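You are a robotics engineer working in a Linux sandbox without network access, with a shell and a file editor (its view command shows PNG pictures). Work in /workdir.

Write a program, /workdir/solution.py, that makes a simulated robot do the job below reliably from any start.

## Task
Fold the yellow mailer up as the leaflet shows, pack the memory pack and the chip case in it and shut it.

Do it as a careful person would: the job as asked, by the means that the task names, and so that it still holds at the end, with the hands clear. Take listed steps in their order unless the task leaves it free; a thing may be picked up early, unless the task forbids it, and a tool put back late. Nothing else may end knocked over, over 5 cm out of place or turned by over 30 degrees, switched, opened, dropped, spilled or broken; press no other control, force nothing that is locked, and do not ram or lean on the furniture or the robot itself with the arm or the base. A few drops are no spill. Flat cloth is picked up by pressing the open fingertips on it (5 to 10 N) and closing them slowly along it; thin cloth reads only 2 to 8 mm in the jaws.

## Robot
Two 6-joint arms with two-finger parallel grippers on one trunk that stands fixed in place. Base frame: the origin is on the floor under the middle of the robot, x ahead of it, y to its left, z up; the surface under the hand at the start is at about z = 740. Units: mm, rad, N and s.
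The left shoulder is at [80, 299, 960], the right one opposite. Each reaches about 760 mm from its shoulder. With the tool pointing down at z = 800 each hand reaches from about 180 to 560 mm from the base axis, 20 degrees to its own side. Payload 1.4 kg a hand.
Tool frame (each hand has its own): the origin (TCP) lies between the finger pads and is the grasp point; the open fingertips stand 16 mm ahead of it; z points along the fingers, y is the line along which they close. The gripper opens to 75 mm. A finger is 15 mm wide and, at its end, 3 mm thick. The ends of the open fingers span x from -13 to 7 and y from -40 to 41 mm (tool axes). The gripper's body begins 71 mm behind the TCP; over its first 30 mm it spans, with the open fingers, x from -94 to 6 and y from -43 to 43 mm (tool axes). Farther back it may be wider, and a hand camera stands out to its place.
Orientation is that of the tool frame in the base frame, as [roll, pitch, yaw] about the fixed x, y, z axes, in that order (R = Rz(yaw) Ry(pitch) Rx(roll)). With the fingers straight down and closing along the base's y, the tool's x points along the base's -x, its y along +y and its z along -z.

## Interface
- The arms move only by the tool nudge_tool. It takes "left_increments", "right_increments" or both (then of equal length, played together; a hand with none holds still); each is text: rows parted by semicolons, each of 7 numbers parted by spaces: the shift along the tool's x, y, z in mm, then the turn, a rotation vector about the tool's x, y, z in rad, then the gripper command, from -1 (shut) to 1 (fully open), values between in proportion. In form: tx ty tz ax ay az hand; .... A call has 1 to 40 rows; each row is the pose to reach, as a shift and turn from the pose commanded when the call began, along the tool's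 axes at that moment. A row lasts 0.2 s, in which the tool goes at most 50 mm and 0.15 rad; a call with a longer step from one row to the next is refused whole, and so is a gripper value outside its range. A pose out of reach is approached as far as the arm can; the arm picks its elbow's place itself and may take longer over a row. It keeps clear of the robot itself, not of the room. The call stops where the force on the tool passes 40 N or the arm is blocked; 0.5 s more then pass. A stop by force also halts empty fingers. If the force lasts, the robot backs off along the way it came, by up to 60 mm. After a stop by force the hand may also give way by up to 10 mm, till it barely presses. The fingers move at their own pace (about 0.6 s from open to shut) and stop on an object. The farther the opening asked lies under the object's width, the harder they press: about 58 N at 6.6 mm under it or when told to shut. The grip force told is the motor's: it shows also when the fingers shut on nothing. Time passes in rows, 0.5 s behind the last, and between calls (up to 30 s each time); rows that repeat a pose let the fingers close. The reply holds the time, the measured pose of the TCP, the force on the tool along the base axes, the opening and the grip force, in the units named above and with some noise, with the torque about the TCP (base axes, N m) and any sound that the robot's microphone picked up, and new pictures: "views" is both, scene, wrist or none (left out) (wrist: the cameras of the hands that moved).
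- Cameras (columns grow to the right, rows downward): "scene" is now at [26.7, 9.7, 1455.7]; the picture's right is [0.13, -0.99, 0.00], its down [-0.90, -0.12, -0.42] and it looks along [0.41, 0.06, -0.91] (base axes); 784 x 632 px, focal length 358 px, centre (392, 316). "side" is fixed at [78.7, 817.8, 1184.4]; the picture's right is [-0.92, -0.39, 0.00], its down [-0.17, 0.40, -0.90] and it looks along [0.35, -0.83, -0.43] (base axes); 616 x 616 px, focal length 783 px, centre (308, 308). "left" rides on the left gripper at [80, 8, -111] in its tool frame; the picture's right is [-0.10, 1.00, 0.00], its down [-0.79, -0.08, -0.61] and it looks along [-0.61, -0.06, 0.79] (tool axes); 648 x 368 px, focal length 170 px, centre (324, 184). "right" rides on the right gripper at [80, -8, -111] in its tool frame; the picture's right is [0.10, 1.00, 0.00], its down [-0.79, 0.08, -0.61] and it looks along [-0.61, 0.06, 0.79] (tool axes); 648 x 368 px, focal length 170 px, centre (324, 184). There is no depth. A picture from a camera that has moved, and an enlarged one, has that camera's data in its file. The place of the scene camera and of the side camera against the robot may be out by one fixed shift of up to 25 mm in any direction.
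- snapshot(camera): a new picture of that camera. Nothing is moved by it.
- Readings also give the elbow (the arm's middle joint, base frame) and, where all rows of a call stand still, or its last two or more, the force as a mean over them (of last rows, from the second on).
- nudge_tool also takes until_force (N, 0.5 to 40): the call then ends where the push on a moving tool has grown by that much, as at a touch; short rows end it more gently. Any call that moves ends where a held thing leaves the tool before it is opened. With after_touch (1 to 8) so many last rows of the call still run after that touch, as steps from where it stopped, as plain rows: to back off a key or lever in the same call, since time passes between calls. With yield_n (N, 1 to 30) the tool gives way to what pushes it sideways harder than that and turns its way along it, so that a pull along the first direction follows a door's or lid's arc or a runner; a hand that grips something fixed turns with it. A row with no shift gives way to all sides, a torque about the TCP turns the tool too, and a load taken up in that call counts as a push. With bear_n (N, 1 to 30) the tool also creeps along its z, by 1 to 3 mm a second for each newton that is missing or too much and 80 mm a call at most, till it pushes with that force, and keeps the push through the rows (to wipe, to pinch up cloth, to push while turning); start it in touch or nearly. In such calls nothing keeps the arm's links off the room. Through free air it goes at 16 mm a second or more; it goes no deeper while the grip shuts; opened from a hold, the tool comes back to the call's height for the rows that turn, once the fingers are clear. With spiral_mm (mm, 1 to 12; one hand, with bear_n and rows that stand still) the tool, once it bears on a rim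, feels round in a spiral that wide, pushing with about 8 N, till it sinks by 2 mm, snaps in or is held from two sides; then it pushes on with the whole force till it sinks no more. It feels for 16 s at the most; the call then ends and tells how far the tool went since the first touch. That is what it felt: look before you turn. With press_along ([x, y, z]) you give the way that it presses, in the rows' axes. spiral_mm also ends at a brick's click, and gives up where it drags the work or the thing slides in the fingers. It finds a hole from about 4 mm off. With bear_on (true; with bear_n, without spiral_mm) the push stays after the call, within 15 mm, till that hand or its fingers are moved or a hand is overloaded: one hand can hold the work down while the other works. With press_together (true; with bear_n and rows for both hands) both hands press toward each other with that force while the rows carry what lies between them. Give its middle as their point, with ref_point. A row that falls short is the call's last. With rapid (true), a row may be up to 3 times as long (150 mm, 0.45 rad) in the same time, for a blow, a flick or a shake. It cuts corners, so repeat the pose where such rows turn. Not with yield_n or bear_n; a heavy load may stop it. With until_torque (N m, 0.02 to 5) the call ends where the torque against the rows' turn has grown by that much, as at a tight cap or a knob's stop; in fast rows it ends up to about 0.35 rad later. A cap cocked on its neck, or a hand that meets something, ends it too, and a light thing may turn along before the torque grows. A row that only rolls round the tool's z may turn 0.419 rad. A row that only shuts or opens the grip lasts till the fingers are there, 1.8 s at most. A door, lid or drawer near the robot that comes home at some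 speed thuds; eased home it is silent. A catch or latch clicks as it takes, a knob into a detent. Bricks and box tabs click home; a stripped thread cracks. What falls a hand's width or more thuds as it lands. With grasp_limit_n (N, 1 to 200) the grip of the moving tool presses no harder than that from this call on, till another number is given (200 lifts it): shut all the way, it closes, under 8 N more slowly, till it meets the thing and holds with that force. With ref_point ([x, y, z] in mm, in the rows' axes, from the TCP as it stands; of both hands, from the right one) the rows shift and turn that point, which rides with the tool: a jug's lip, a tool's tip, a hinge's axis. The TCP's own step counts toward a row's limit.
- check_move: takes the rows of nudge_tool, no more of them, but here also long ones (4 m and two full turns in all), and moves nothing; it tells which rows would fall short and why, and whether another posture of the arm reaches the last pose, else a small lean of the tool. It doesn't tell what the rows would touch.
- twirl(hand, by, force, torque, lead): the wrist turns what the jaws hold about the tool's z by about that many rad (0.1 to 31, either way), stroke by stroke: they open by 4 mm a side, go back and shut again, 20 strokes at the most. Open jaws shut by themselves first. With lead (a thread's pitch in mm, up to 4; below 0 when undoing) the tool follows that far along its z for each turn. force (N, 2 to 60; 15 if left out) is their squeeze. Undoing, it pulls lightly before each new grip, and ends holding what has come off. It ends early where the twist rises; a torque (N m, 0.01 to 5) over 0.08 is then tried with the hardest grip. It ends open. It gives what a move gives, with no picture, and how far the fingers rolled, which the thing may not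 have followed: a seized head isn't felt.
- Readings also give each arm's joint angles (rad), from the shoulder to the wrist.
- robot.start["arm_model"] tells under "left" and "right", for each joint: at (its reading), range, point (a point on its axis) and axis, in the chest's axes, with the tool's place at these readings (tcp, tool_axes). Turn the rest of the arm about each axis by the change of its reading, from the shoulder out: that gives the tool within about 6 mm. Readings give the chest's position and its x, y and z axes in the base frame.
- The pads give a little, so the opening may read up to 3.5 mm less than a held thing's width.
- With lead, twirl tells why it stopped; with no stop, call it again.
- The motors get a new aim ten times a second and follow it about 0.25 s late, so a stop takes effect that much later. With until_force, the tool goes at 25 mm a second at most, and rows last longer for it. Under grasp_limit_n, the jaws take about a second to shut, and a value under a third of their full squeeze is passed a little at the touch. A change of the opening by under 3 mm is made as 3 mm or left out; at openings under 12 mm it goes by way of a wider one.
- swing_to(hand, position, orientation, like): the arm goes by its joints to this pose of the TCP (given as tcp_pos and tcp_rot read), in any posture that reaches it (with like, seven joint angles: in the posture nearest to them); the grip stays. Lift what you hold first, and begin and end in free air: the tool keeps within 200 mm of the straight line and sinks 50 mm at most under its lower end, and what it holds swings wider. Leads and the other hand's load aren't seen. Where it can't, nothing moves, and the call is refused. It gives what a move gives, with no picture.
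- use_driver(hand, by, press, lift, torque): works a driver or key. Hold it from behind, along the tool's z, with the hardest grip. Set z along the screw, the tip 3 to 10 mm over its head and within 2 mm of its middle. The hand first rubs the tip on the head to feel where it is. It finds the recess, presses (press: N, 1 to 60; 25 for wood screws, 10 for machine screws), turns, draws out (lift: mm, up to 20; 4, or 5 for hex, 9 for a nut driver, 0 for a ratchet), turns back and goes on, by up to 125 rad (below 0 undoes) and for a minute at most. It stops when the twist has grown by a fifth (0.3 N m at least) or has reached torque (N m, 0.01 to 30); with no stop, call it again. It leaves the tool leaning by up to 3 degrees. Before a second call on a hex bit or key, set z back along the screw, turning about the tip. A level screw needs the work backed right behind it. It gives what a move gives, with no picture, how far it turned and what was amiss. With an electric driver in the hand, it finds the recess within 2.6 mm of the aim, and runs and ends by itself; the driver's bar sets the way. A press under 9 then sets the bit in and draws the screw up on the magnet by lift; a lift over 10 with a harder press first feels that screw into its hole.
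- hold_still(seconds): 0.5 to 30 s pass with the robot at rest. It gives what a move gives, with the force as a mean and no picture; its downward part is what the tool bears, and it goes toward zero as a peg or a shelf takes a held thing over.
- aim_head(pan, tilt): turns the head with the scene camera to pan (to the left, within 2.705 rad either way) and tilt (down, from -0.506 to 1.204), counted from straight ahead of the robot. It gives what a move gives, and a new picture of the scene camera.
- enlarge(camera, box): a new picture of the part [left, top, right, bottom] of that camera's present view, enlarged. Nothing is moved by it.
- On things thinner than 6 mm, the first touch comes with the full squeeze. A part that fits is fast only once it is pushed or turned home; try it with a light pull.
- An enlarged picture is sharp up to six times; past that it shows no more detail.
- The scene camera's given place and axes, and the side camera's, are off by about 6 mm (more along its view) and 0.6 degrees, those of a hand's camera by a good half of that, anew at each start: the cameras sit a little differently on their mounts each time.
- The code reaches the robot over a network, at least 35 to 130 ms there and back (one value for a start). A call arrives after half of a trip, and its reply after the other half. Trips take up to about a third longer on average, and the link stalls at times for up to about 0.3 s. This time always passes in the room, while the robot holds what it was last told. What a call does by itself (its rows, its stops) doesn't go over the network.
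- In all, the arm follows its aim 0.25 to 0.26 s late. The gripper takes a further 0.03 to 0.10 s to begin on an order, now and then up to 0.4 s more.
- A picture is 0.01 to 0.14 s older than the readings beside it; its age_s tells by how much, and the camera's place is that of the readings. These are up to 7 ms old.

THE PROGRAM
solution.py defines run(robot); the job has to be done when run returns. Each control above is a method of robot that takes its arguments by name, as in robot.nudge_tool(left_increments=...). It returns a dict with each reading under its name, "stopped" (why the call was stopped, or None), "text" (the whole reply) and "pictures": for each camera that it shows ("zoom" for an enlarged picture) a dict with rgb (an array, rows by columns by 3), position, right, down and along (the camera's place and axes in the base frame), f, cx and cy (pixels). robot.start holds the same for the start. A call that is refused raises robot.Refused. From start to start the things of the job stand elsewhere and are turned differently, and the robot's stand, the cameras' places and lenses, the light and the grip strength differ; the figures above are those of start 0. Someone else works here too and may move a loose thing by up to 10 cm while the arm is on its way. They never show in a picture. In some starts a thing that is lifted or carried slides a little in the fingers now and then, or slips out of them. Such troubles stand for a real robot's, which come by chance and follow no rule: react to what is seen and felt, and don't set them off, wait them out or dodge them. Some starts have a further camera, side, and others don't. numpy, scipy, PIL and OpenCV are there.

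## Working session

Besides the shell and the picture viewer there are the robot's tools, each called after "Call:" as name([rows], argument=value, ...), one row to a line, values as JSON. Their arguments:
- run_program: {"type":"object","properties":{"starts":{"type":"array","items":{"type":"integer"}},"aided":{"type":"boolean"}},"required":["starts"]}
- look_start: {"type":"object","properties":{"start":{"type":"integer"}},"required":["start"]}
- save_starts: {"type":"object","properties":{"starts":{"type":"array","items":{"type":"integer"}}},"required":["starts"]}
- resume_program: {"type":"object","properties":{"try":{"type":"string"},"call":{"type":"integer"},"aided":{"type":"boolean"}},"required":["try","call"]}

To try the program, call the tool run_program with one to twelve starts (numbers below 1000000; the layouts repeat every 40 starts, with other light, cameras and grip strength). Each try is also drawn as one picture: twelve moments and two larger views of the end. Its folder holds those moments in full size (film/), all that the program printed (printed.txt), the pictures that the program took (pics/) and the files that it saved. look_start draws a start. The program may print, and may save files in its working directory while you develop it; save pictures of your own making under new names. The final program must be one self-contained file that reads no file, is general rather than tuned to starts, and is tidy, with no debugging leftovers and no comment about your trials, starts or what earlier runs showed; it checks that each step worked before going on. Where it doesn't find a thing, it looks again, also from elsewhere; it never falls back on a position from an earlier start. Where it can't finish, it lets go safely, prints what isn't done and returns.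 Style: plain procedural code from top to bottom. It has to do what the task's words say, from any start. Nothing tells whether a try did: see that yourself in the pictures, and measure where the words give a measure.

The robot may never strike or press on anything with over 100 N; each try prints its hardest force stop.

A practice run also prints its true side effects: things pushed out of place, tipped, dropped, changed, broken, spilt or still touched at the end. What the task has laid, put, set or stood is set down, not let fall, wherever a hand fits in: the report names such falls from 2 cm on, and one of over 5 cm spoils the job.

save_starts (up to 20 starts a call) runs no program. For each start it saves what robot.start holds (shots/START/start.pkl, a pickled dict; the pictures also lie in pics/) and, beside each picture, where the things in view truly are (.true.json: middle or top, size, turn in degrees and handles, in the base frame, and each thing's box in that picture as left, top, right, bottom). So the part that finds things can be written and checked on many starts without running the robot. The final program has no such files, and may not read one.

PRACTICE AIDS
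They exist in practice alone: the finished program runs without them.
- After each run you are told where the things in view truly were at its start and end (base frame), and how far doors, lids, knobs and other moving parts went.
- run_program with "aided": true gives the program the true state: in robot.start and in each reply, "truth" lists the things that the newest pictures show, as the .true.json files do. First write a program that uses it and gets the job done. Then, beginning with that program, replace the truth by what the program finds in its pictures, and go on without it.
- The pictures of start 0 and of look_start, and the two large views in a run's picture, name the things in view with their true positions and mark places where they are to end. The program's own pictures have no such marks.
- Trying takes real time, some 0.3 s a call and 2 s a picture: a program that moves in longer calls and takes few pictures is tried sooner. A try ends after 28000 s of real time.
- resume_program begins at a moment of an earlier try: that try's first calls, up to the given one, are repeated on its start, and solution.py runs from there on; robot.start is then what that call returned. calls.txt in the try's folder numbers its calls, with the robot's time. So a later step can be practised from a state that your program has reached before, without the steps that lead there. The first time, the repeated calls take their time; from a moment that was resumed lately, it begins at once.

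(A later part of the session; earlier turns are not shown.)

Call:
run_program(starts=[134,135,136,137,138,139,140,141,142,143,144,147])

```text
start 134: the program ran to its end; ended at 1206 s after 555 calls; force stops 0; side effects: none; picture: runs/114_start134/film.png
truly, at the start (base frame, mm): yellow mailer middle [349.0, 56.0, 741.0], turned -70.0 degrees; memory pack middle [398.0, 359.0, 748.0], turned 29.0 degrees; yellow mailer inside top [353.0, 58.0, 743.0], turned -70.0 degrees; chip case middle [363.0, -221.0, 748.0], turned -4.0 degrees; yellow mailer right front ear middle [312.0, -74.0, 741.0], turned to -0.0 degrees (shut 90.0, open 0.0); yellow mailer right outer wall middle [390.0, -57.0, 741.0], turned to -0.0 degrees (shut 90.0, open 0.0); yellow mailer right wall top middle [402.0, -88.0, 741.0], turned to -0.0 degrees (shut 90.0, open 0.0); yellow mailer right inner wall middle [413.0, -118.0, 741.0], turned to -0.0 degrees (shut 90.0, open 0.0); yellow mailer front wall middle [273.0, 29.0, 741.0], turned to 0.0 degrees (shut 90.0, open 0.0); yellow mailer right back ear middle [461.0, -19.0, 741.0], turned to 0.0 degrees (shut 90.0, open 0.0); yellow mailer left outer wall middle [307.0, 170.0, 741.0], turned to -0.0 degrees (shut 90.0, open 0.0); yellow mailer left wall top middle [296.0, 200.0, 741.0], turned to -0.0 degrees (shut 90.0, open 0.0); yellow mailer left front ear middle [236.0, 132.0, 741.0], turned to -0.0 degrees (shut 90.0, open 0.0); yellow mailer left inner wall middle [285.0, 230.0, 741.0], turned to -0.0 degrees (shut 90.0, open 0.0); yellow mailer left back ear middle [386.0, 187.0, 741.0], turned to 0.0 degrees (shut 90.0, open 0.0); yellow mailer back wall middle [425.0, 84.0, 741.0], turned to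 -0.0 degrees (shut 90.0, open 0.0)
truly, at the end (base frame, mm): yellow mailer middle [364.0, 1.0, 741.0], turned -88.0 degrees; memory pack middle [376.0, -2.0, 751.0], turned -90.0 degrees; yellow mailer inside top [368.0, 1.0, 743.0], turned -88.0 degrees; chip case middle [377.0, 2.0, 767.0], turned 2.0 degrees; yellow mailer left wall top middle [361.0, 89.0, 800.0], turned to 93.3 degrees (shut 90.0, open 0.0); yellow mailer right wall top middle [367.0, -87.0, 800.0], turned to 91.6 degrees (shut 90.0, open 0.0); yellow mailer left front ear middle [332.0, 88.0, 770.0], turned to 89.4 degrees (shut 90.0, open 0.0); yellow mailer right front ear middle [337.0, -88.0, 770.0], turned to 89.4 degrees (shut 90.0, open 0.0); yellow mailer left outer wall middle [361.0, 92.0, 771.0], turned to 89.5 degrees (shut 90.0, open 0.0); yellow mailer right outer wall middle [367.0, -90.0, 771.0], turned to 89.5 degrees (shut 90.0, open 0.0); yellow mailer left inner wall middle [361.0, 85.0, 771.0], turned to 86.0 degrees (shut 90.0, open 0.0); yellow mailer left lid wing middle [362.0, 80.0, 777.0], turned to 89.9 degrees (shut 90.0, open 0.0); yellow mailer right inner wall middle [366.0, -83.0, 772.0], turned to 87.7 degrees (shut 90.0, open 0.0); yellow mailer right lid wing middle [367.0, -79.0, 777.0], turned to 89.0 degrees (shut 90.0, open 0.0); yellow mailer left back ear middle [389.0, 89.0, 769.0], turned to 89.5 degrees (shut 90.0, open 0.0); yellow mailer right back ear middle [395.0, -86.0, 769.0], turned to 89.5 degrees (shut 90.0, open 0.0)
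truly, parts that move: yellow mailer right front ear turns from 90 (shut) to 0 (open) degrees: -0 at the start, -24.4 to 155.3 on the way, 89.4 at the end; yellow mailer right outer wall turns from 90 (shut) to 0 (open) degrees: -0 at the start, -0.1 to 90.4 on the way, 89.5 at the end; yellow mailer right wall top turns from 90 (shut) to 0 (open) degrees: -0 at the start, -0.2 to 92.8 on the way, 91.6 at the end; yellow mailer right inner wall turns from 90 (shut) to 0 (open) degrees: -0 at the start, -0 to 109.1 on the way, 87.7 at the end; yellow mailer front wall turns from 90 (shut) to 0 (open) degrees: 0 at the start, -4.3 to 147.4 on the way, 89.3 at the end; yellow mailer right back ear turns from 90 (shut) to 0 (open) degrees: 0 at the start, -38.3 to 156.7 on the way, 89.5 at the end; yellow mailer left outer wall turns from 90 (shut) to 0 (open) degrees: -0 at the start, -0.2 to 90.5 on the way, 89.5 at the end; yellow mailer left wall top turns from 90 (shut) to 0 (open) degrees: -0 at the start, -0 to 94.9 on the way, 93.3 at the end
The mailer is folded, packed and shut.

start 135: the program ran to its end; ended at 1290 s after 602 calls; force stops 0; side effects: none; picture: runs/114_start135/film.png
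truly, at the start (base frame, mm): yellow mailer middle [303.0, -55.0, 741.0], turned -108.0 degrees; memory pack middle [362.0, 272.0, 748.0], turned -43.0 degrees; yellow mailer inside top [307.0, -56.0, 743.0], turned -108.0 degrees; chip case middle [440.0, -395.0, 748.0], turned 1.0 degrees; yellow mailer right back ear middle [344.0, -185.0, 741.0], turned to 0.0 degrees (shut 90.0, open 0.0); yellow mailer right wall top middle [255.0, -201.0, 741.0], turned to -0.0 degrees (shut 90.0, open 0.0); yellow mailer right outer wall middle [265.0, -169.0, 741.0], turned to -0.0 degrees (shut 90.0, open 0.0); yellow mailer right inner wall middle [245.0, -231.0, 741.0], turned to -0.0 degrees (shut 90.0, open 0.0); yellow mailer right lid wing middle [424.0, -202.0, 741.0], turned to 0.0 degrees (shut 90.0, open 0.0); yellow mailer left front ear middle [263.0, 74.0, 741.0], turned to -0.0 degrees (shut 90.0, open 0.0); yellow mailer front wall middle [227.0, -30.0, 741.0], turned to 0.0 degrees (shut 90.0, open 0.0); yellow mailer back wall middle [380.0, -81.0, 741.0], turned to -0.0 degrees (shut 90.0, open 0.0); yellow mailer left outer wall middle [342.0, 59.0, 741.0], turned to -0.0 degrees (shut 90.0, open 0.0); yellow mailer right front ear middle [193.0, -134.0, 741.0], turned to -0.0 degrees (shut 90.0, open 0.0); yellow mailer left wall top middle [352.0, 90.0, 741.0], turned to -0.0 degrees (shut 90.0, open 0.0); yellow mailer lid middle [456.0, -106.0, 741.0], turned to -0.0 degrees (shut 90.0, open 0.0)
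truly, at the end (base frame, mm): yellow mailer middle [377.0, 0.0, 741.0], turned -91.0 degrees; memory pack middle [385.0, 0.0, 751.0], turned -92.0 degrees; yellow mailer inside top [381.0, 0.0, 743.0], turned -91.0 degrees; chip case middle [379.0, 0.0, 767.0], turned 1.0 degrees; yellow mailer left wall top middle [378.0, 88.0, 800.0], turned to 93.3 degrees (shut 90.0, open 0.0); yellow mailer right wall top middle [376.0, -88.0, 800.0], turned to 94.3 degrees (shut 90.0, open 0.0); yellow mailer left front ear middle [348.0, 88.0, 770.0], turned to 89.5 degrees (shut 90.0, open 0.0); yellow mailer right front ear middle [347.0, -87.0, 770.0], turned to 89.4 degrees (shut 90.0, open 0.0); yellow mailer left outer wall middle [378.0, 91.0, 771.0], turned to 89.5 degrees (shut 90.0, open 0.0); yellow mailer right outer wall middle [376.0, -91.0, 771.0], turned to 89.6 degrees (shut 90.0, open 0.0); yellow mailer left inner wall middle [378.0, 84.0, 771.0], turned to 86.0 degrees (shut 90.0, open 0.0); yellow mailer left lid wing middle [379.0, 80.0, 777.0], turned to 89.0 degrees (shut 90.0, open 0.0); yellow mailer right inner wall middle [376.0, -84.0, 771.0], turned to 85.0 degrees (shut 90.0, open 0.0); yellow mailer right lid wing middle [377.0, -80.0, 777.0], turned to 89.0 degrees (shut 90.0, open 0.0); yellow mailer left back ear middle [406.0, 87.0, 769.0], turned to 89.5 degrees (shut 90.0, open 0.0); yellow mailer right back ear middle [405.0, -88.0, 769.0], turned to 89.5 degrees (shut 90.0, open 0.0)
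truly, parts that move: yellow mailer right back ear turns from 90 (shut) to 0 (open) degrees: 0 at the start, -34.1 to 160.1 on the way, 89.5 at the end; yellow mailer right wall top turns from 90 (shut) to 0 (open) degrees: -0 at the start, -0.3 to 94.9 on the way, 94.3 at the end; yellow mailer right outer wall turns from 90 (shut) to 0 (open) degrees: -0 at the start, -1.6 to 90.4 on the way, 89.6 at the end; yellow mailer right inner wall turns from 90 (shut) to 0 (open) degrees: -0 at the start, -0 to 111.1 on the way, 85 at the end; yellow mailer right lid wing turns from 90 (shut) to 0 (open) degrees: 0 at the start, 0 to 150.8 on the way, 89 at the end; yellow mailer left front ear turns from 90 (shut) to 0 (open) degrees: -0 at the start, -23.5 to 158.9 on the way, 89.5 at the end; yellow mailer front wall turns from 90 (shut) to 0 (open) degrees: 0 at the start, -4.3 to 147 on the way, 89.2 at the end; yellow mailer back wall turns from 90 (shut) to 0 (open) degrees: -0 at the start, -0 to 150.2 on the way, 91.2 at the end
The mailer is folded, packed and shut.

start 136: the program ran to its end; ended at 1030 s after 475 calls; force stops 0; side effects: none; picture: runs/114_start136/film.png
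truly, at the start (base frame, mm): yellow mailer middle [468.0, 72.0, 741.0], turned -113.0 degrees; memory pack middle [440.0, 361.0, 748.0], turned 160.0 degrees; yellow mailer inside top [472.0, 70.0, 743.0], turned -113.0 degrees; chip case middle [532.0, -293.0, 748.0], turned 12.0 degrees; yellow mailer front wall middle [394.0, 103.0, 741.0], turned to 0.0 degrees (shut 90.0, open 0.0); yellow mailer right front ear middle [351.0, 2.0, 741.0], turned to -0.0 degrees (shut 90.0, open 0.0); yellow mailer left front ear middle [438.0, 204.0, 741.0], turned to -0.0 degrees (shut 90.0, open 0.0); yellow mailer right outer wall middle [420.0, -39.0, 741.0], turned to -0.0 degrees (shut 90.0, open 0.0); yellow mailer left outer wall middle [515.0, 182.0, 741.0], turned to -0.0 degrees (shut 90.0, open 0.0); yellow mailer right wall top middle [408.0, -69.0, 741.0], turned to -0.0 degrees (shut 90.0, open 0.0); yellow mailer left wall top middle [528.0, 213.0, 741.0], turned to -0.0 degrees (shut 90.0, open 0.0); yellow mailer right inner wall middle [395.0, -99.0, 741.0], turned to -0.0 degrees (shut 90.0, open 0.0); yellow mailer left inner wall middle [541.0, 242.0, 741.0], turned to -0.0 degrees (shut 90.0, open 0.0); yellow mailer back wall middle [542.0, 40.0, 741.0], turned to -0.0 degrees (shut 90.0, open 0.0); yellow mailer right back ear middle [498.0, -61.0, 741.0], turned to 0.0 degrees (shut 90.0, open 0.0); yellow mailer left back ear middle [584.0, 141.0, 741.0], turned to 0.0 degrees (shut 90.0, open 0.0)
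truly, at the end (base frame, mm): yellow mailer middle [386.0, 8.0, 741.0], turned -91.0 degrees; memory pack middle [394.0, 7.0, 751.0], turned 88.0 degrees; yellow mailer inside top [390.0, 8.0, 743.0], turned -91.0 degrees; chip case middle [388.0, 9.0, 767.0], turned 2.0 degrees; yellow mailer left wall top middle [387.0, 96.0, 800.0], turned to 92.4 degrees (shut 90.0, open 0.0); yellow mailer left front ear middle [358.0, 96.0, 770.0], turned to 89.4 degrees (shut 90.0, open 0.0); yellow mailer right wall top middle [385.0, -79.0, 800.0], turned to 93.7 degrees (shut 90.0, open 0.0); yellow mailer right front ear middle [356.0, -79.0, 770.0], turned to 89.4 degrees (shut 90.0, open 0.0); yellow mailer left outer wall middle [387.0, 99.0, 771.0], turned to 89.5 degrees (shut 90.0, open 0.0); yellow mailer right outer wall middle [385.0, -83.0, 771.0], turned to 89.5 degrees (shut 90.0, open 0.0); yellow mailer left inner wall middle [387.0, 92.0, 772.0], turned to 86.9 degrees (shut 90.0, open 0.0); yellow mailer left lid wing middle [388.0, 88.0, 777.0], turned to 89.0 degrees (shut 90.0, open 0.0); yellow mailer right inner wall middle [385.0, -76.0, 771.0], turned to 85.6 degrees (shut 90.0, open 0.0); yellow mailer right lid wing middle [386.0, -71.0, 777.0], turned to 91.4 degrees (shut 90.0, open 0.0); yellow mailer left back ear middle [415.0, 96.0, 769.0], turned to 89.5 degrees (shut 90.0, open 0.0); yellow mailer right back ear middle [414.0, -80.0, 769.0], turned to 89.5 degrees (shut 90.0, open 0.0)
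truly, parts that move: yellow mailer front wall turns from 90 (shut) to 0 (open) degrees: 0 at the start, -4.7 to 146.6 on the way, 89.2 at the end; yellow mailer right front ear turns from 90 (shut) to 0 (open) degrees: -0 at the start, -22.4 to 153.2 on the way, 89.4 at the end; yellow mailer left front ear turns from 90 (shut) to 0 (open) degrees: -0 at the start, -22.4 to 159.9 on the way, 89.4 at the end; yellow mailer right outer wall turns from 90 (shut) to 0 (open) degrees: -0 at the start, -0.2 to 90.4 on the way, 89.5 at the end; yellow mailer left outer wall turns from 90 (shut) to 0 (open) degrees: -0 at the start, -0.2 to 90.5 on the way, 89.5 at the end; yellow mailer right wall top turns from 90 (shut) to 0 (open) degrees: -0 at the start, -0.2 to 94.6 on the way, 93.7 at the end; yellow mailer left wall top turns from 90 (shut) to 0 (open) degrees: -0 at the start, -0 to 93.3 on the way, 92.4 at the end; yellow mailer right inner wall turns from 90 (shut) to 0 (open) degrees: -0 at the start, -0 to 108.6 on the way, 85.6 at the end
The mailer is folded, packed and shut.

start 137: the program ran to its end; ended at 1013 s after 457 calls; force stops 0; side effects: none; picture: runs/114_start137/film.png
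truly, at the start (base frame, mm): yellow mailer middle [456.0, -45.0, 741.0], turned -84.0 degrees; memory pack middle [561.0, 355.0, 748.0], turned 13.0 degrees; yellow mailer inside top [460.0, -45.0, 743.0], turned -84.0 degrees; chip case middle [529.0, -325.0, 748.0], turned 18.0 degrees; yellow mailer right inner wall middle [475.0, -230.0, 741.0], turned to -0.0 degrees (shut 90.0, open 0.0); yellow mailer left inner wall middle [437.0, 139.0, 741.0], turned to -0.0 degrees (shut 90.0, open 0.0); yellow mailer right front ear middle [388.0, -163.0, 741.0], turned to -0.0 degrees (shut 90.0, open 0.0); yellow mailer right wall top middle [472.0, -198.0, 741.0], turned to -0.0 degrees (shut 90.0, open 0.0)
truly, at the end (base frame, mm): yellow mailer middle [385.0, 9.0, 741.0], turned -90.0 degrees; memory pack middle [391.0, 8.0, 751.0], turned -91.0 degrees; yellow mailer inside top [389.0, 9.0, 743.0], turned -90.0 degrees; chip case middle [390.0, 6.0, 767.0], turned 1.0 degrees; yellow mailer left wall top middle [385.0, 96.0, 800.0], turned to 92.4 degrees (shut 90.0, open 0.0); yellow mailer left front ear middle [356.0, 96.0, 770.0], turned to 89.4 degrees (shut 90.0, open 0.0); yellow mailer right wall top middle [385.0, -79.0, 800.0], turned to 92.3 degrees (shut 90.0, open 0.0); yellow mailer left outer wall middle [385.0, 100.0, 771.0], turned to 89.5 degrees (shut 90.0, open 0.0); yellow mailer right front ear middle [355.0, -79.0, 770.0], turned to 89.4 degrees (shut 90.0, open 0.0); yellow mailer left inner wall middle [385.0, 93.0, 772.0], turned to 86.9 degrees (shut 90.0, open 0.0); yellow mailer left lid wing middle [386.0, 89.0, 777.0], turned to 89.0 degrees (shut 90.0, open 0.0); yellow mailer right outer wall middle [385.0, -82.0, 771.0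], turned to 89.5 degrees (shut 90.0, open 0.0); yellow mailer right inner wall middle [385.0, -75.0, 772.0], turned to 87.0 degrees (shut 90.0, open 0.0); yellow mailer right lid wing middle [386.0, -70.0, 777.0], turned to 90.8 degrees (shut 90.0, open 0.0); yellow mailer right back ear middle [413.0, -79.0, 769.0], turned to 89.5 degrees (shut 90.0, open 0.0); yellow mailer front wall middle [333.0, 9.0, 771.0], turned to 89.2 degrees (shut 90.0, open 0.0)
truly, parts that move: yellow mailer right inner wall turns from 90 (shut) to 0 (open) degrees: -0 at the start, -0 to 109.3 on the way, 87 at the end; yellow mailer left inner wall turns from 90 (shut) to 0 (open) degrees: -0 at the start, -0.1 to 108.7 on the way, 86.9 at the end; yellow mailer right front ear turns from 90 (shut) to 0 (open) degrees: -0 at the start, -21.8 to 158.8 on the way, 89.4 at the end; yellow mailer right wall top turns from 90 (shut) to 0 (open) degrees: -0 at the start, -0.3 to 93.2 on the way, 92.3 at the end; yellow mailer right outer wall turns from 90 (shut) to 0 (open) degrees: -0 at the start, -0.1 to 90.4 on the way, 89.5 at the end; yellow mailer left wall top turns from 90 (shut) to 0 (open) degrees: -0 at the start, -0 to 93.5 on the way, 92.4 at the end; yellow mailer left front ear turns from 90 (shut) to 0 (open) degrees: -0 at the start, -21.8 to 160.1 on the way, 89.4 at the end; yellow mailer front wall turns from 90 (shut) to 0 (open) degrees: 0 at the start, -4.6 to 146.4 on the way, 89.2 at the end
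The mailer is folded, packed and shut.

start 138: the program ran to its end; ended at 1049 s after 488 calls; force stops 0; side effects: none; picture: runs/114_start138/film.png
truly, at the start (base frame, mm): yellow mailer middle [376.0, 72.0, 741.0], turned -61.0 degrees; memory pack middle [333.0, 352.0, 748.0], turned -134.0 degrees; yellow mailer inside top [379.0, 74.0, 743.0], turned -61.0 degrees; chip case middle [390.0, -272.0, 748.0], turned 21.0 degrees; yellow mailer left outer wall middle [317.0, 177.0, 741.0], turned to -0.0 degrees (shut 90.0, open 0.0); yellow mailer left wall top middle [301.0, 206.0, 741.0], turned to -0.0 degrees (shut 90.0, open 0.0); yellow mailer left back ear middle [391.0, 207.0, 741.0], turned to 0.0 degrees (shut 90.0, open 0.0); yellow mailer left inner wall middle [285.0, 234.0, 741.0], turned to -0.0 degrees (shut 90.0, open 0.0); yellow mailer left front ear middle [253.0, 129.0, 741.0], turned to -0.0 degrees (shut 90.0, open 0.0); yellow mailer left lid wing middle [466.0, 239.0, 741.0], turned to 0.0 degrees (shut 90.0, open 0.0); yellow mailer back wall middle [447.0, 112.0, 741.0], turned to -0.0 degrees (shut 90.0, open 0.0); yellow mailer front wall middle [306.0, 32.0, 741.0], turned to 0.0 degrees (shut 90.0, open 0.0); yellow mailer lid middle [516.0, 151.0, 741.0], turned to -0.0 degrees (shut 90.0, open 0.0); yellow mailer right front ear middle [361.0, -63.0, 741.0], turned to -0.0 degrees (shut 90.0, open 0.0); yellow mailer tuck flap middle [582.0, 188.0, 741.0], turned to -0.0 degrees (shut 90.0, open 0.0); yellow mailer right back ear middle [499.0, 15.0, 741.0], turned to 0.0 degrees (shut 90.0, open 0.0)
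truly, at the end (base frame, mm): yellow mailer middle [386.0, 8.0, 741.0], turned -91.0 degrees; memory pack middle [396.0, 4.0, 751.0], turned 87.0 degrees; yellow mailer inside top [390.0, 7.0, 743.0], turned -91.0 degrees; chip case middle [390.0, 9.0, 767.0], turned -1.0 degrees; yellow mailer left wall top middle [388.0, 95.0, 800.0], turned to 94.0 degrees (shut 90.0, open 0.0); yellow mailer left front ear middle [358.0, 96.0, 770.0], turned to 89.4 degrees (shut 90.0, open 0.0); yellow mailer right wall top middle [384.0, -80.0, 800.0], turned to 93.0 degrees (shut 90.0, open 0.0); yellow mailer right front ear middle [355.0, -79.0, 770.0], turned to 89.4 degrees (shut 90.0, open 0.0); yellow mailer left outer wall middle [388.0, 99.0, 771.0], turned to 89.5 degrees (shut 90.0, open 0.0); yellow mailer right outer wall middle [384.0, -83.0, 771.0], turned to 89.5 degrees (shut 90.0, open 0.0); yellow mailer left inner wall middle [388.0, 91.0, 771.0], turned to 85.3 degrees (shut 90.0, open 0.0); yellow mailer left lid wing middle [389.0, 87.0, 777.0], turned to 89.0 degrees (shut 90.0, open 0.0); yellow mailer right inner wall middle [384.0, -76.0, 771.0], turned to 86.3 degrees (shut 90.0, open 0.0); yellow mailer right lid wing middle [385.0, -72.0, 777.0], turned to 89.0 degrees (shut 90.0, open 0.0); yellow mailer left back ear middle [416.0, 95.0, 769.0], turned to 89.5 degrees (shut 90.0, open 0.0); yellow mailer right back ear middle [412.0, -81.0, 769.0], turned to 89.5 degrees (shut 90.0, open 0.0)
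truly, parts that move: yellow mailer left outer wall turns from 90 (shut) to 0 (open) degrees: -0 at the start, -0.1 to 90.5 on the way, 89.5 at the end; yellow mailer left wall top turns from 90 (shut) to 0 (open) degrees: -0 at the start, -0 to 94.9 on the way, 94 at the end; yellow mailer left back ear turns from 90 (shut) to 0 (open) degrees: 0 at the start, -36.2 to 162.4 on the way, 89.5 at the end; yellow mailer left inner wall turns from 90 (shut) to 0 (open) degrees: -0 at the start, -0.1 to 109.5 on the way, 85.3 at the end; yellow mailer left front ear turns from 90 (shut) to 0 (open) degrees: -0 at the start, -18.6 to 161.2 on the way, 89.4 at the end; yellow mailer left lid wing turns from 90 (shut) to 0 (open) degrees: 0 at the start, 0 to 148.5 on the way, 89 at the end; yellow mailer back wall turns from 90 (shut) to 0 (open) degrees: -0 at the start, -0.1 to 150.7 on the way, 91.3 at the end; yellow mailer front wall turns from 90 (shut) to 0 (open) degrees: 0 at the start, -4.1 to 145.1 on the way, 89.2 at the end
The mailer is folded, packed and shut.

start 139: the program ran to its end; ended at 1079 s after 492 calls; force stops 0; side effects: none; picture: runs/114_start139/film.png
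truly, at the start (base frame, mm): yellow mailer middle [461.0, -6.0, 741.0], turned -136.0 degrees; memory pack middle [377.0, 345.0, 748.0], turned 116.0 degrees; yellow mailer inside top [464.0, -9.0, 743.0], turned -136.0 degrees; chip case middle [467.0, -308.0, 748.0], turned 4.0 degrees; yellow mailer front wall middle [404.0, 52.0, 741.0], turned to 0.0 degrees (shut 90.0, open 0.0); yellow mailer right front ear middle [327.0, -26.0, 741.0], turned to -0.0 degrees (shut 90.0, open 0.0); yellow mailer left front ear middle [484.0, 128.0, 741.0], turned to -0.0 degrees (shut 90.0, open 0.0); yellow mailer right outer wall middle [375.0, -90.0, 741.0], turned to -0.0 degrees (shut 90.0, open 0.0); yellow mailer right wall top middle [351.0, -113.0, 741.0], turned to -0.0 degrees (shut 90.0, open 0.0); yellow mailer left outer wall middle [547.0, 79.0, 741.0], turned to -0.0 degrees (shut 90.0, open 0.0); yellow mailer right inner wall middle [329.0, -136.0, 741.0], turned to -0.0 degrees (shut 90.0, open 0.0); yellow mailer left wall top middle [570.0, 102.0, 741.0], turned to -0.0 degrees (shut 90.0, open 0.0); yellow mailer back wall middle [518.0, -64.0, 741.0], turned to -0.0 degrees (shut 90.0, open 0.0); yellow mailer right back ear middle [438.0, -140.0, 741.0], turned to 0.0 degrees (shut 90.0, open 0.0); yellow mailer left inner wall middle [593.0, 124.0, 741.0], turned to -0.0 degrees (shut 90.0, open 0.0); yellow mailer left back ear middle [595.0, 14.0, 741.0], turned to 0.0 degrees (shut 90.0, open 0.0)
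truly, at the end (base frame, mm): yellow mailer middle [388.0, 2.0, 741.0], turned -91.0 degrees; memory pack middle [396.0, 4.0, 751.0], turned 88.0 degrees; yellow mailer inside top [392.0, 2.0, 743.0], turned -91.0 degrees; chip case middle [395.0, 3.0, 767.0], turned -1.0 degrees; yellow mailer left wall top middle [390.0, 90.0, 800.0], turned to 93.3 degrees (shut 90.0, open 0.0); yellow mailer left front ear middle [361.0, 91.0, 770.0], turned to 89.4 degrees (shut 90.0, open 0.0); yellow mailer right wall top middle [386.0, -85.0, 800.0], turned to 92.9 degrees (shut 90.0, open 0.0); yellow mailer right front ear middle [357.0, -85.0, 770.0], turned to 89.4 degrees (shut 90.0, open 0.0); yellow mailer left outer wall middle [391.0, 93.0, 771.0], turned to 89.5 degrees (shut 90.0, open 0.0); yellow mailer right outer wall middle [386.0, -89.0, 771.0], turned to 89.5 degrees (shut 90.0, open 0.0); yellow mailer left inner wall middle [390.0, 86.0, 771.0], turned to 86.0 degrees (shut 90.0, open 0.0); yellow mailer left lid wing middle [391.0, 82.0, 777.0], turned to 89.0 degrees (shut 90.0, open 0.0); yellow mailer right inner wall middle [387.0, -81.0, 771.0], turned to 86.4 degrees (shut 90.0, open 0.0); yellow mailer right lid wing middle [388.0, -77.0, 777.0], turned to 89.0 degrees (shut 90.0, open 0.0); yellow mailer left back ear middle [419.0, 89.0, 769.0], turned to 89.5 degrees (shut 90.0, open 0.0); yellow mailer right back ear middle [415.0, -86.0, 769.0], turned to 89.5 degrees (shut 90.0, open 0.0)
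truly, parts that move: yellow mailer front wall turns from 90 (shut) to 0 (open) degrees: 0 at the start, -3.6 to 146.5 on the way, 89.1 at the end; yellow mailer right front ear turns from 90 (shut) to 0 (open) degrees: -0 at the start, -22.3 to 154.4 on the way, 89.4 at the end; yellow mailer left front ear turns from 90 (shut) to 0 (open) degrees: -0 at the start, -22.3 to 159.8 on the way, 89.4 at the end; yellow mailer right outer wall turns from 90 (shut) to 0 (open) degrees: -0 at the start, -0.1 to 90.4 on the way, 89.5 at the end; yellow mailer right wall top turns from 90 (shut) to 0 (open) degrees: -0 at the start, -0.5 to 93.9 on the way, 92.9 at the end; yellow mailer left outer wall turns from 90 (shut) to 0 (open) degrees: -0 at the start, -0.1 to 90.5 on the way, 89.5 at the end; yellow mailer right inner wall turns from 90 (shut) to 0 (open) degrees: -0 at the start, -0 to 108.9 on the way, 86.4 at the end; yellow mailer left wall top turns from 90 (shut) to 0 (open) degrees: -0 at the start, -0.3 to 94.4 on the way, 93.3 at the end
The mailer is folded, packed and shut.

start 140: the program ran to its end; ended at 188 s after 117 calls; force stops 0; side effects: none; picture: runs/114_start140/film.png
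truly, at the start (base frame, mm): yellow mailer middle [488.0, -157.0, 741.0], turned -56.0 degrees; memory pack middle [450.0, 270.0, 748.0], turned 15.0 degrees; yellow mailer inside top [492.0, -155.0, 743.0], turned -56.0 degrees; chip case middle [481.0, -391.0, 748.0], turned 30.0 degrees; yellow mailer left inner wall middle [386.0, -3.0, 741.0], turned to -0.0 degrees (shut 90.0, open 0.0); yellow mailer left wall top middle [403.0, -30.0, 741.0], turned to -0.0 degrees (shut 90.0, open 0.0); yellow mailer left outer wall middle [422.0, -57.0, 741.0], turned to -0.0 degrees (shut 90.0, open 0.0); yellow mailer left front ear middle [361.0, -110.0, 741.0], turned to -0.0 degrees (shut 90.0, open 0.0); yellow mailer left back ear middle [494.0, -22.0, 741.0], turned to 0.0 degrees (shut 90.0, open 0.0); yellow mailer left lid wing middle [566.0, 16.0, 741.0], turned to 0.0 degrees (shut 90.0, open 0.0); yellow mailer front wall middle [421.0, -202.0, 741.0], turned to 0.0 degrees (shut 90.0, open 0.0); yellow mailer back wall middle [556.0, -112.0, 741.0], turned to -0.0 degrees (shut 90.0, open 0.0); yellow mailer right front ear middle [483.0, -293.0, 741.0], turned to -0.0 degrees (shut 90.0, open 0.0); yellow mailer lid middle [622.0, -68.0, 741.0], turned to -0.0 degrees (shut 90.0, open 0.0)
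truly, at the end (base frame, mm): yellow mailer middle [488.0, -157.0, 741.0], turned -56.0 degrees; memory pack middle [411.0, 371.0, 748.0], turned 0.0 degrees; yellow mailer inside top [492.0, -155.0, 743.0], turned -56.0 degrees; chip case middle [481.0, -391.0, 748.0], turned 30.0 degrees; yellow mailer front wall middle [421.0, -202.0, 741.0], turned to 0.0 degrees (shut 90.0, open 0.0); yellow mailer right front ear middle [483.0, -293.0, 741.0], turned to -0.0 degrees (shut 90.0, open 0.0); yellow mailer left front ear middle [361.0, -110.0, 741.0], turned to -0.0 degrees (shut 90.0, open 0.0); yellow mailer right outer wall middle [555.0, -258.0, 741.0], turned to -0.0 degrees (shut 90.0, open 0.0); yellow mailer right wall top middle [574.0, -285.0, 741.0], turned to -0.0 degrees (shut 90.0, open 0.0); yellow mailer right inner wall middle [591.0, -312.0, 741.0], turned to -0.0 degrees (shut 90.0, open 0.0); yellow mailer left outer wall middle [422.0, -57.0, 741.0], turned to -0.0 degrees (shut 90.0, open 0.0); yellow mailer left wall top middle [403.0, -30.0, 741.0], turned to -0.0 degrees (shut 90.0, open 0.0)
truly, parts that move: yellow mailer left inner wall turns from 90 (shut) to 0 (open) degrees: -0 at the start, -0 to -0 on the way, -0 at the end; yellow mailer left wall top turns from 90 (shut) to 0 (open) degrees: -0 at the start, -0 to -0 on the way, -0 at the end; yellow mailer left outer wall turns from 90 (shut) to 0 (open) degrees: -0 at the start, -0 to -0 on the way, -0 at the end; yellow mailer left front ear turns from 90 (shut) to 0 (open) degrees: -0 at the start, -0 to -0 on the way, -0 at the end; yellow mailer left back ear turns from 90 (shut) to 0 (open) degrees: 0 at the start, 0 to 0 on the way, 0 at the end; yellow mailer left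 lid wing turns from 90 (shut) to 0 (open) degrees: 0 at the start, 0 to 0 on the way, 0 at the end; yellow mailer front wall turns from 90 (shut) to 0 (open) degrees: 0 at the start, 0 to 0 on the way, 0 at the end; yellow mailer back wall turns from 90 (shut) to 0 (open) degrees: -0 at the start, -0 to -0 on the way, -0 at the end
While trying to slide the mailer to the middle: the mailer lies out of reach.
While trying to slide the mailer to the middle: the mailer lies out of reach.
While trying to slide the mailer to the middle: the mailer lies out of reach.
While trying to slide the mailer to the middle: the mailer lies out of reach.
While trying to slide the mailer to the middle: the mailer lies out of reach.
While trying to slide the mailer to the middle: the mailer lies out of reach.
While trying to slide the mailer to the middle: the mailer lies out of reach.
While trying to slide the mailer to the middle: the mailer lies out of reach.
While trying to slide the mailer to the middle: the mailer lies out of reach.
Not done: could not slide the mailer to the middle, nor what comes after it: 9 tries did not do it.

start 141: the program ran to its end; ended at 954 s after 438 calls; force stops 0; side effects: none; picture: runs/114_start141/film.png
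truly, at the start (base frame, mm): yellow mailer middle [374.0, 102.0, 741.0], turned -52.0 degrees; memory pack middle [344.0, 418.0, 748.0], turned -29.0 degrees; yellow mailer inside top [377.0, 104.0, 743.0], turned -52.0 degrees; chip case middle [379.0, -225.0, 748.0], turned 2.0 degrees; yellow mailer left back ear middle [370.0, 238.0, 741.0], turned to 0.0 degrees (shut 90.0, open 0.0); yellow mailer front wall middle [310.0, 53.0, 741.0], turned to 0.0 degrees (shut 90.0, open 0.0); yellow mailer left lid wing middle [439.0, 280.0, 741.0], turned to 0.0 degrees (shut 90.0, open 0.0); yellow mailer right front ear middle [378.0, -34.0, 741.0], turned to -0.0 degrees (shut 90.0, open 0.0); yellow mailer left inner wall middle [261.0, 249.0, 741.0], turned to -0.0 degrees (shut 90.0, open 0.0); yellow mailer left wall top middle [280.0, 223.0, 741.0], turned to -0.0 degrees (shut 90.0, open 0.0); yellow mailer left outer wall middle [300.0, 197.0, 741.0], turned to -0.0 degrees (shut 90.0, open 0.0); yellow mailer left front ear middle [244.0, 140.0, 741.0], turned to -0.0 degrees (shut 90.0, open 0.0); yellow mailer right outer wall middle [448.0, 7.0, 741.0], turned to -0.0 degrees (shut 90.0, open 0.0); yellow mailer back wall middle [438.0, 152.0, 741.0], turned to -0.0 degrees (shut 90.0, open 0.0); yellow mailer lid middle [501.0, 200.0, 741.0], turned to -0.0 degrees (shut 90.0, open 0.0); yellow mailer right wall top middle [468.0, -19.0, 741.0], turned to -0.0 degrees (shut 90.0, open 0.0)
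truly, at the end (base frame, mm): yellow mailer middle [382.0, 3.0, 741.0], turned -90.0 degrees; memory pack middle [344.0, 418.0, 748.0], turned -29.0 degrees; yellow mailer inside top [386.0, 3.0, 743.0], turned -90.0 degrees; chip case middle [409.0, -365.0, 748.0], turned -1.0 degrees; yellow mailer right inner wall middle [382.0, -140.0, 790.0], turned to 54.4 degrees (shut 90.0, open 0.0); yellow mailer right wall top middle [382.0, -146.0, 760.0], turned to 37.7 degrees (shut 90.0, open 0.0); yellow mailer right lid wing middle [434.0, -97.0, 851.0], turned to 0.2 degrees (shut 90.0, open 0.0); yellow mailer left lid wing middle [433.0, 104.0, 851.0], turned to 0.1 degrees (shut 90.0, open 0.0); yellow mailer right front ear middle [352.0, -89.0, 770.0], turned to 77.9 degrees (shut 90.0, open 0.0); yellow mailer right outer wall middle [382.0, -116.0, 749.0], turned to 15.4 degrees (shut 90.0, open 0.0); yellow mailer left wall top middle [381.0, 91.0, 800.0], turned to 92.2 degrees (shut 90.0, open 0.0); yellow mailer left front ear middle [352.0, 91.0, 770.0], turned to 89.4 degrees (shut 90.0, open 0.0); yellow mailer left outer wall middle [381.0, 94.0, 771.0], turned to 89.5 degrees (shut 90.0, open 0.0); yellow mailer left inner wall middle [381.0, 87.0, 772.0], turned to 87.1 degrees (shut 90.0, open 0.0); yellow mailer right back ear middle [411.0, -84.0, 769.0], turned to 90.3 degrees (shut 90.0, open 0.0); yellow mailer left back ear middle [410.0, 91.0, 769.0], turned to 89.4 degrees (shut 90.0, open 0.0)
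truly, parts that move: yellow mailer left back ear turns from 90 (shut) to 0 (open) degrees: 0 at the start, -36.7 to 161 on the way, 89.4 at the end; yellow mailer front wall turns from 90 (shut) to 0 (open) degrees: 0 at the start, -3.6 to 145.6 on the way, 90 at the end; yellow mailer left lid wing turns from 90 (shut) to 0 (open) degrees: 0 at the start, 0 to 0.2 on the way, 0.1 at the end; yellow mailer right front ear turns from 90 (shut) to 0 (open) degrees: -0 at the start, -19.9 to 154 on the way, 77.9 at the end; yellow mailer left inner wall turns from 90 (shut) to 0 (open) degrees: -0 at the start, -0 to 108.3 on the way, 87.1 at the end; yellow mailer left wall top turns from 90 (shut) to 0 (open) degrees: -0 at the start, -0 to 94 on the way, 92.2 at the end; yellow mailer left outer wall turns from 90 (shut) to 0 (open) degrees: -0 at the start, -0.1 to 90.5 on the way, 89.5 at the end; yellow mailer left front ear turns from 90 (shut) to 0 (open) degrees: -0 at the start, -19.9 to 159.1 on the way, 89.4 at the end
Not done: could not roll the right side wall, nor what comes after it: 3 tries did not do it.

start 142: the program ran to its end; ended at 1081 s after 487 calls; force stops 0; side effects: none; picture: runs/114_start142/film.png
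truly, at the start (base frame, mm): yellow mailer middle [442.0, 58.0, 741.0], turned -95.0 degrees; memory pack middle [493.0, 360.0, 748.0], turned -93.0 degrees; yellow mailer inside top [446.0, 57.0, 743.0], turned -95.0 degrees; chip case middle [474.0, -277.0, 748.0], turned 13.0 degrees; yellow mailer right front ear middle [354.0, -45.0, 741.0], turned to -0.0 degrees (shut 90.0, open 0.0); yellow mailer right wall top middle [430.0, -95.0, 741.0], turned to -0.0 degrees (shut 90.0, open 0.0); yellow mailer right inner wall middle [427.0, -127.0, 741.0], turned to -0.0 degrees (shut 90.0, open 0.0); yellow mailer right outer wall middle [433.0, -63.0, 741.0], turned to -0.0 degrees (shut 90.0, open 0.0); yellow mailer front wall middle [362.0, 64.0, 741.0], turned to 0.0 degrees (shut 90.0, open 0.0); yellow mailer right back ear middle [513.0, -59.0, 741.0], turned to 0.0 degrees (shut 90.0, open 0.0); yellow mailer back wall middle [523.0, 51.0, 741.0], turned to -0.0 degrees (shut 90.0, open 0.0); yellow mailer left front ear middle [372.0, 174.0, 741.0], turned to -0.0 degrees (shut 90.0, open 0.0); yellow mailer right lid wing middle [594.0, -56.0, 741.0], turned to 0.0 degrees (shut 90.0, open 0.0); yellow mailer left outer wall middle [452.0, 178.0, 741.0], turned to -0.0 degrees (shut 90.0, open 0.0); yellow mailer lid middle [602.0, 44.0, 741.0], turned to -0.0 degrees (shut 90.0, open 0.0); yellow mailer left back ear middle [531.0, 161.0, 741.0], turned to 0.0 degrees (shut 90.0, open 0.0)
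truly, at the end (base frame, mm): yellow mailer middle [382.0, 9.0, 741.0], turned -91.0 degrees; memory pack middle [392.0, 9.0, 751.0], turned 87.0 degrees; yellow mailer inside top [386.0, 9.0, 743.0], turned -91.0 degrees; chip case middle [390.0, 7.0, 767.0], turned 0.0 degrees; yellow mailer left wall top middle [384.0, 97.0, 800.0], turned to 94.1 degrees (shut 90.0, open 0.0); yellow mailer left front ear middle [354.0, 97.0, 770.0], turned to 89.4 degrees (shut 90.0, open 0.0); yellow mailer right wall top middle [380.0, -79.0, 800.0], turned to 94.1 degrees (shut 90.0, open 0.0); yellow mailer right front ear middle [351.0, -78.0, 770.0], turned to 89.4 degrees (shut 90.0, open 0.0); yellow mailer left outer wall middle [384.0, 100.0, 771.0], turned to 89.6 degrees (shut 90.0, open 0.0); yellow mailer right outer wall middle [380.0, -82.0, 771.0], turned to 89.6 degrees (shut 90.0, open 0.0); yellow mailer left inner wall middle [383.0, 93.0, 771.0], turned to 85.2 degrees (shut 90.0, open 0.0); yellow mailer left lid wing middle [384.0, 88.0, 777.0], turned to 90.0 degrees (shut 90.0, open 0.0); yellow mailer right inner wall middle [380.0, -75.0, 771.0], turned to 85.2 degrees (shut 90.0, open 0.0); yellow mailer right lid wing middle [381.0, -71.0, 777.0], turned to 89.0 degrees (shut 90.0, open 0.0); yellow mailer left back ear middle [412.0, 96.0, 769.0], turned to 89.5 degrees (shut 90.0, open 0.0); yellow mailer right back ear middle [408.0, -79.0, 769.0], turned to 89.5 degrees (shut 90.0, open 0.0)
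truly, parts that move: yellow mailer right front ear turns from 90 (shut) to 0 (open) degrees: -0 at the start, -17.7 to 156 on the way, 89.4 at the end; yellow mailer right wall top turns from 90 (shut) to 0 (open) degrees: -0 at the start, -0.2 to 98.1 on the way, 94.1 at the end; yellow mailer right inner wall turns from 90 (shut) to 0 (open) degrees: -0 at the start, -0 to 110.4 on the way, 85.2 at the end; yellow mailer right outer wall turns from 90 (shut) to 0 (open) degrees: -0 at the start, -0.1 to 90.4 on the way, 89.6 at the end; yellow mailer front wall turns from 90 (shut) to 0 (open) degrees: 0 at the start, -4.6 to 144.7 on the way, 89.2 at the end; yellow mailer right back ear turns from 90 (shut) to 0 (open) degrees: 0 at the start, -37.6 to 159.5 on the way, 89.5 at the end; yellow mailer back wall turns from 90 (shut) to 0 (open) degrees: -0 at the start, -0.1 to 151.1 on the way, 91.3 at the end; yellow mailer left front ear turns from 90 (shut) to 0 (open) degrees: -0 at the start, -17.7 to 157.5 on the way, 89.4 at the end
The mailer is folded, packed and shut.

start 143: the program ran to its end; ended at 1089 s after 498 calls; force stops 0; side effects: none; picture: runs/114_start143/film.png
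truly, at the start (base frame, mm): yellow mailer middle [489.0, 24.0, 741.0], turned -88.0 degrees; memory pack middle [475.0, 361.0, 748.0], turned -170.0 degrees; yellow mailer inside top [493.0, 24.0, 743.0], turned -88.0 degrees; chip case middle [508.0, -269.0, 748.0], turned -2.0 degrees; yellow mailer right front ear middle [414.0, -89.0, 741.0], turned to -0.0 degrees (shut 90.0, open 0.0); yellow mailer front wall middle [408.0, 21.0, 741.0], turned to 0.0 degrees (shut 90.0, open 0.0); yellow mailer right outer wall middle [494.0, -96.0, 741.0], turned to -0.0 degrees (shut 90.0, open 0.0); yellow mailer right wall top middle [495.0, -129.0, 741.0], turned to -0.0 degrees (shut 90.0, open 0.0); yellow mailer right inner wall middle [497.0, -161.0, 741.0], turned to -0.0 degrees (shut 90.0, open 0.0); yellow mailer right back ear middle [573.0, -83.0, 741.0], turned to 0.0 degrees (shut 90.0, open 0.0); yellow mailer left front ear middle [405.0, 131.0, 741.0], turned to -0.0 degrees (shut 90.0, open 0.0); yellow mailer back wall middle [570.0, 27.0, 741.0], turned to -0.0 degrees (shut 90.0, open 0.0); yellow mailer left outer wall middle [484.0, 144.0, 741.0], turned to -0.0 degrees (shut 90.0, open 0.0); yellow mailer left wall top middle [483.0, 177.0, 741.0], turned to -0.0 degrees (shut 90.0, open 0.0); yellow mailer right lid wing middle [654.0, -70.0, 741.0], turned to 0.0 degrees (shut 90.0, open 0.0); yellow mailer left back ear middle [564.0, 137.0, 741.0], turned to 0.0 degrees (shut 90.0, open 0.0)
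truly, at the end (base frame, mm): yellow mailer middle [386.0, -3.0, 741.0], turned -92.0 degrees; memory pack middle [393.0, -2.0, 751.0], turned 87.0 degrees; yellow mailer inside top [390.0, -3.0, 743.0], turned -92.0 degrees; chip case middle [395.0, -5.0, 767.0], turned -1.0 degrees; yellow mailer right wall top middle [383.0, -91.0, 800.0], turned to 92.7 degrees (shut 90.0, open 0.0); yellow mailer left wall top middle [389.0, 85.0, 800.0], turned to 93.5 degrees (shut 90.0, open 0.0); yellow mailer left front ear middle [359.0, 86.0, 770.0], turned to 89.4 degrees (shut 90.0, open 0.0); yellow mailer right front ear middle [353.0, -90.0, 770.0], turned to 89.4 degrees (shut 90.0, open 0.0); yellow mailer right outer wall middle [383.0, -94.0, 771.0], turned to 89.5 degrees (shut 90.0, open 0.0); yellow mailer left outer wall middle [389.0, 88.0, 771.0], turned to 89.5 degrees (shut 90.0, open 0.0); yellow mailer right inner wall middle [383.0, -87.0, 772.0], turned to 86.6 degrees (shut 90.0, open 0.0); yellow mailer left inner wall middle [389.0, 81.0, 771.0], turned to 85.8 degrees (shut 90.0, open 0.0); yellow mailer right lid wing middle [384.0, -82.0, 777.0], turned to 91.2 degrees (shut 90.0, open 0.0); yellow mailer left lid wing middle [390.0, 77.0, 777.0], turned to 89.0 degrees (shut 90.0, open 0.0); yellow mailer right back ear middle [411.0, -91.0, 769.0], turned to 89.5 degrees (shut 90.0, open 0.0); yellow mailer left back ear middle [417.0, 84.0, 769.0], turned to 89.5 degrees (shut 90.0, open 0.0)
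truly, parts that move: yellow mailer right front ear turns from 90 (shut) to 0 (open) degrees: -0 at the start, -19 to 157.7 on the way, 89.4 at the end; yellow mailer front wall turns from 90 (shut) to 0 (open) degrees: 0 at the start, -4.2 to 145.2 on the way, 89.2 at the end; yellow mailer right outer wall turns from 90 (shut) to 0 (open) degrees: -0 at the start, -0.1 to 90.5 on the way, 89.5 at the end; yellow mailer right wall top turns from 90 (shut) to 0 (open) degrees: -0 at the start, -0.4 to 93.5 on the way, 92.7 at the end; yellow mailer right inner wall turns from 90 (shut) to 0 (open) degrees: -0 at the start, -0 to 109.1 on the way, 86.6 at the end; yellow mailer right back ear turns from 90 (shut) to 0 (open) degrees: 0 at the start, -33.3 to 159.1 on the way, 89.5 at the end; yellow mailer left front ear turns from 90 (shut) to 0 (open) degrees: -0 at the start, -19 to 157.4 on the way, 89.4 at the end; yellow mailer back wall turns from 90 (shut) to 0 (open) degrees: -0 at the start, -0.1 to 149.9 on the way, 91.3 at the end
The mailer is folded, packed and shut.

start 144: the program ran to its end; ended at 982 s after 448 calls; force stops 0; side effects: none; picture: runs/114_start144/film.png
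truly, at the start (base frame, mm): yellow mailer middle [408.0, -35.0, 741.0], turned -71.0 degrees; memory pack middle [465.0, 350.0, 748.0], turned 112.0 degrees; yellow mailer inside top [412.0, -34.0, 743.0], turned -71.0 degrees; chip case middle [400.0, -305.0, 748.0], turned -8.0 degrees; yellow mailer left inner wall middle [347.0, 140.0, 741.0], turned to -0.0 degrees (shut 90.0, open 0.0); yellow mailer left wall top middle [357.0, 110.0, 741.0], turned to -0.0 degrees (shut 90.0, open 0.0); yellow mailer front wall middle [332.0, -62.0, 741.0], turned to 0.0 degrees (shut 90.0, open 0.0); yellow mailer left outer wall middle [368.0, 79.0, 741.0], turned to -0.0 degrees (shut 90.0, open 0.0); yellow mailer left front ear middle [297.0, 42.0, 741.0], turned to -0.0 degrees (shut 90.0, open 0.0); yellow mailer right front ear middle [370.0, -165.0, 741.0], turned to -0.0 degrees (shut 90.0, open 0.0); yellow mailer left back ear middle [447.0, 95.0, 741.0], turned to 0.0 degrees (shut 90.0, open 0.0); yellow mailer right outer wall middle [448.0, -149.0, 741.0], turned to -0.0 degrees (shut 90.0, open 0.0); yellow mailer right wall top middle [459.0, -180.0, 741.0], turned to -0.0 degrees (shut 90.0, open 0.0); yellow mailer right inner wall middle [470.0, -210.0, 741.0], turned to -0.0 degrees (shut 90.0, open 0.0); yellow mailer back wall middle [485.0, -8.0, 741.0], turned to -0.0 degrees (shut 90.0, open 0.0); yellow mailer right back ear middle [520.0, -112.0, 741.0], turned to 0.0 degrees (shut 90.0, open 0.0)
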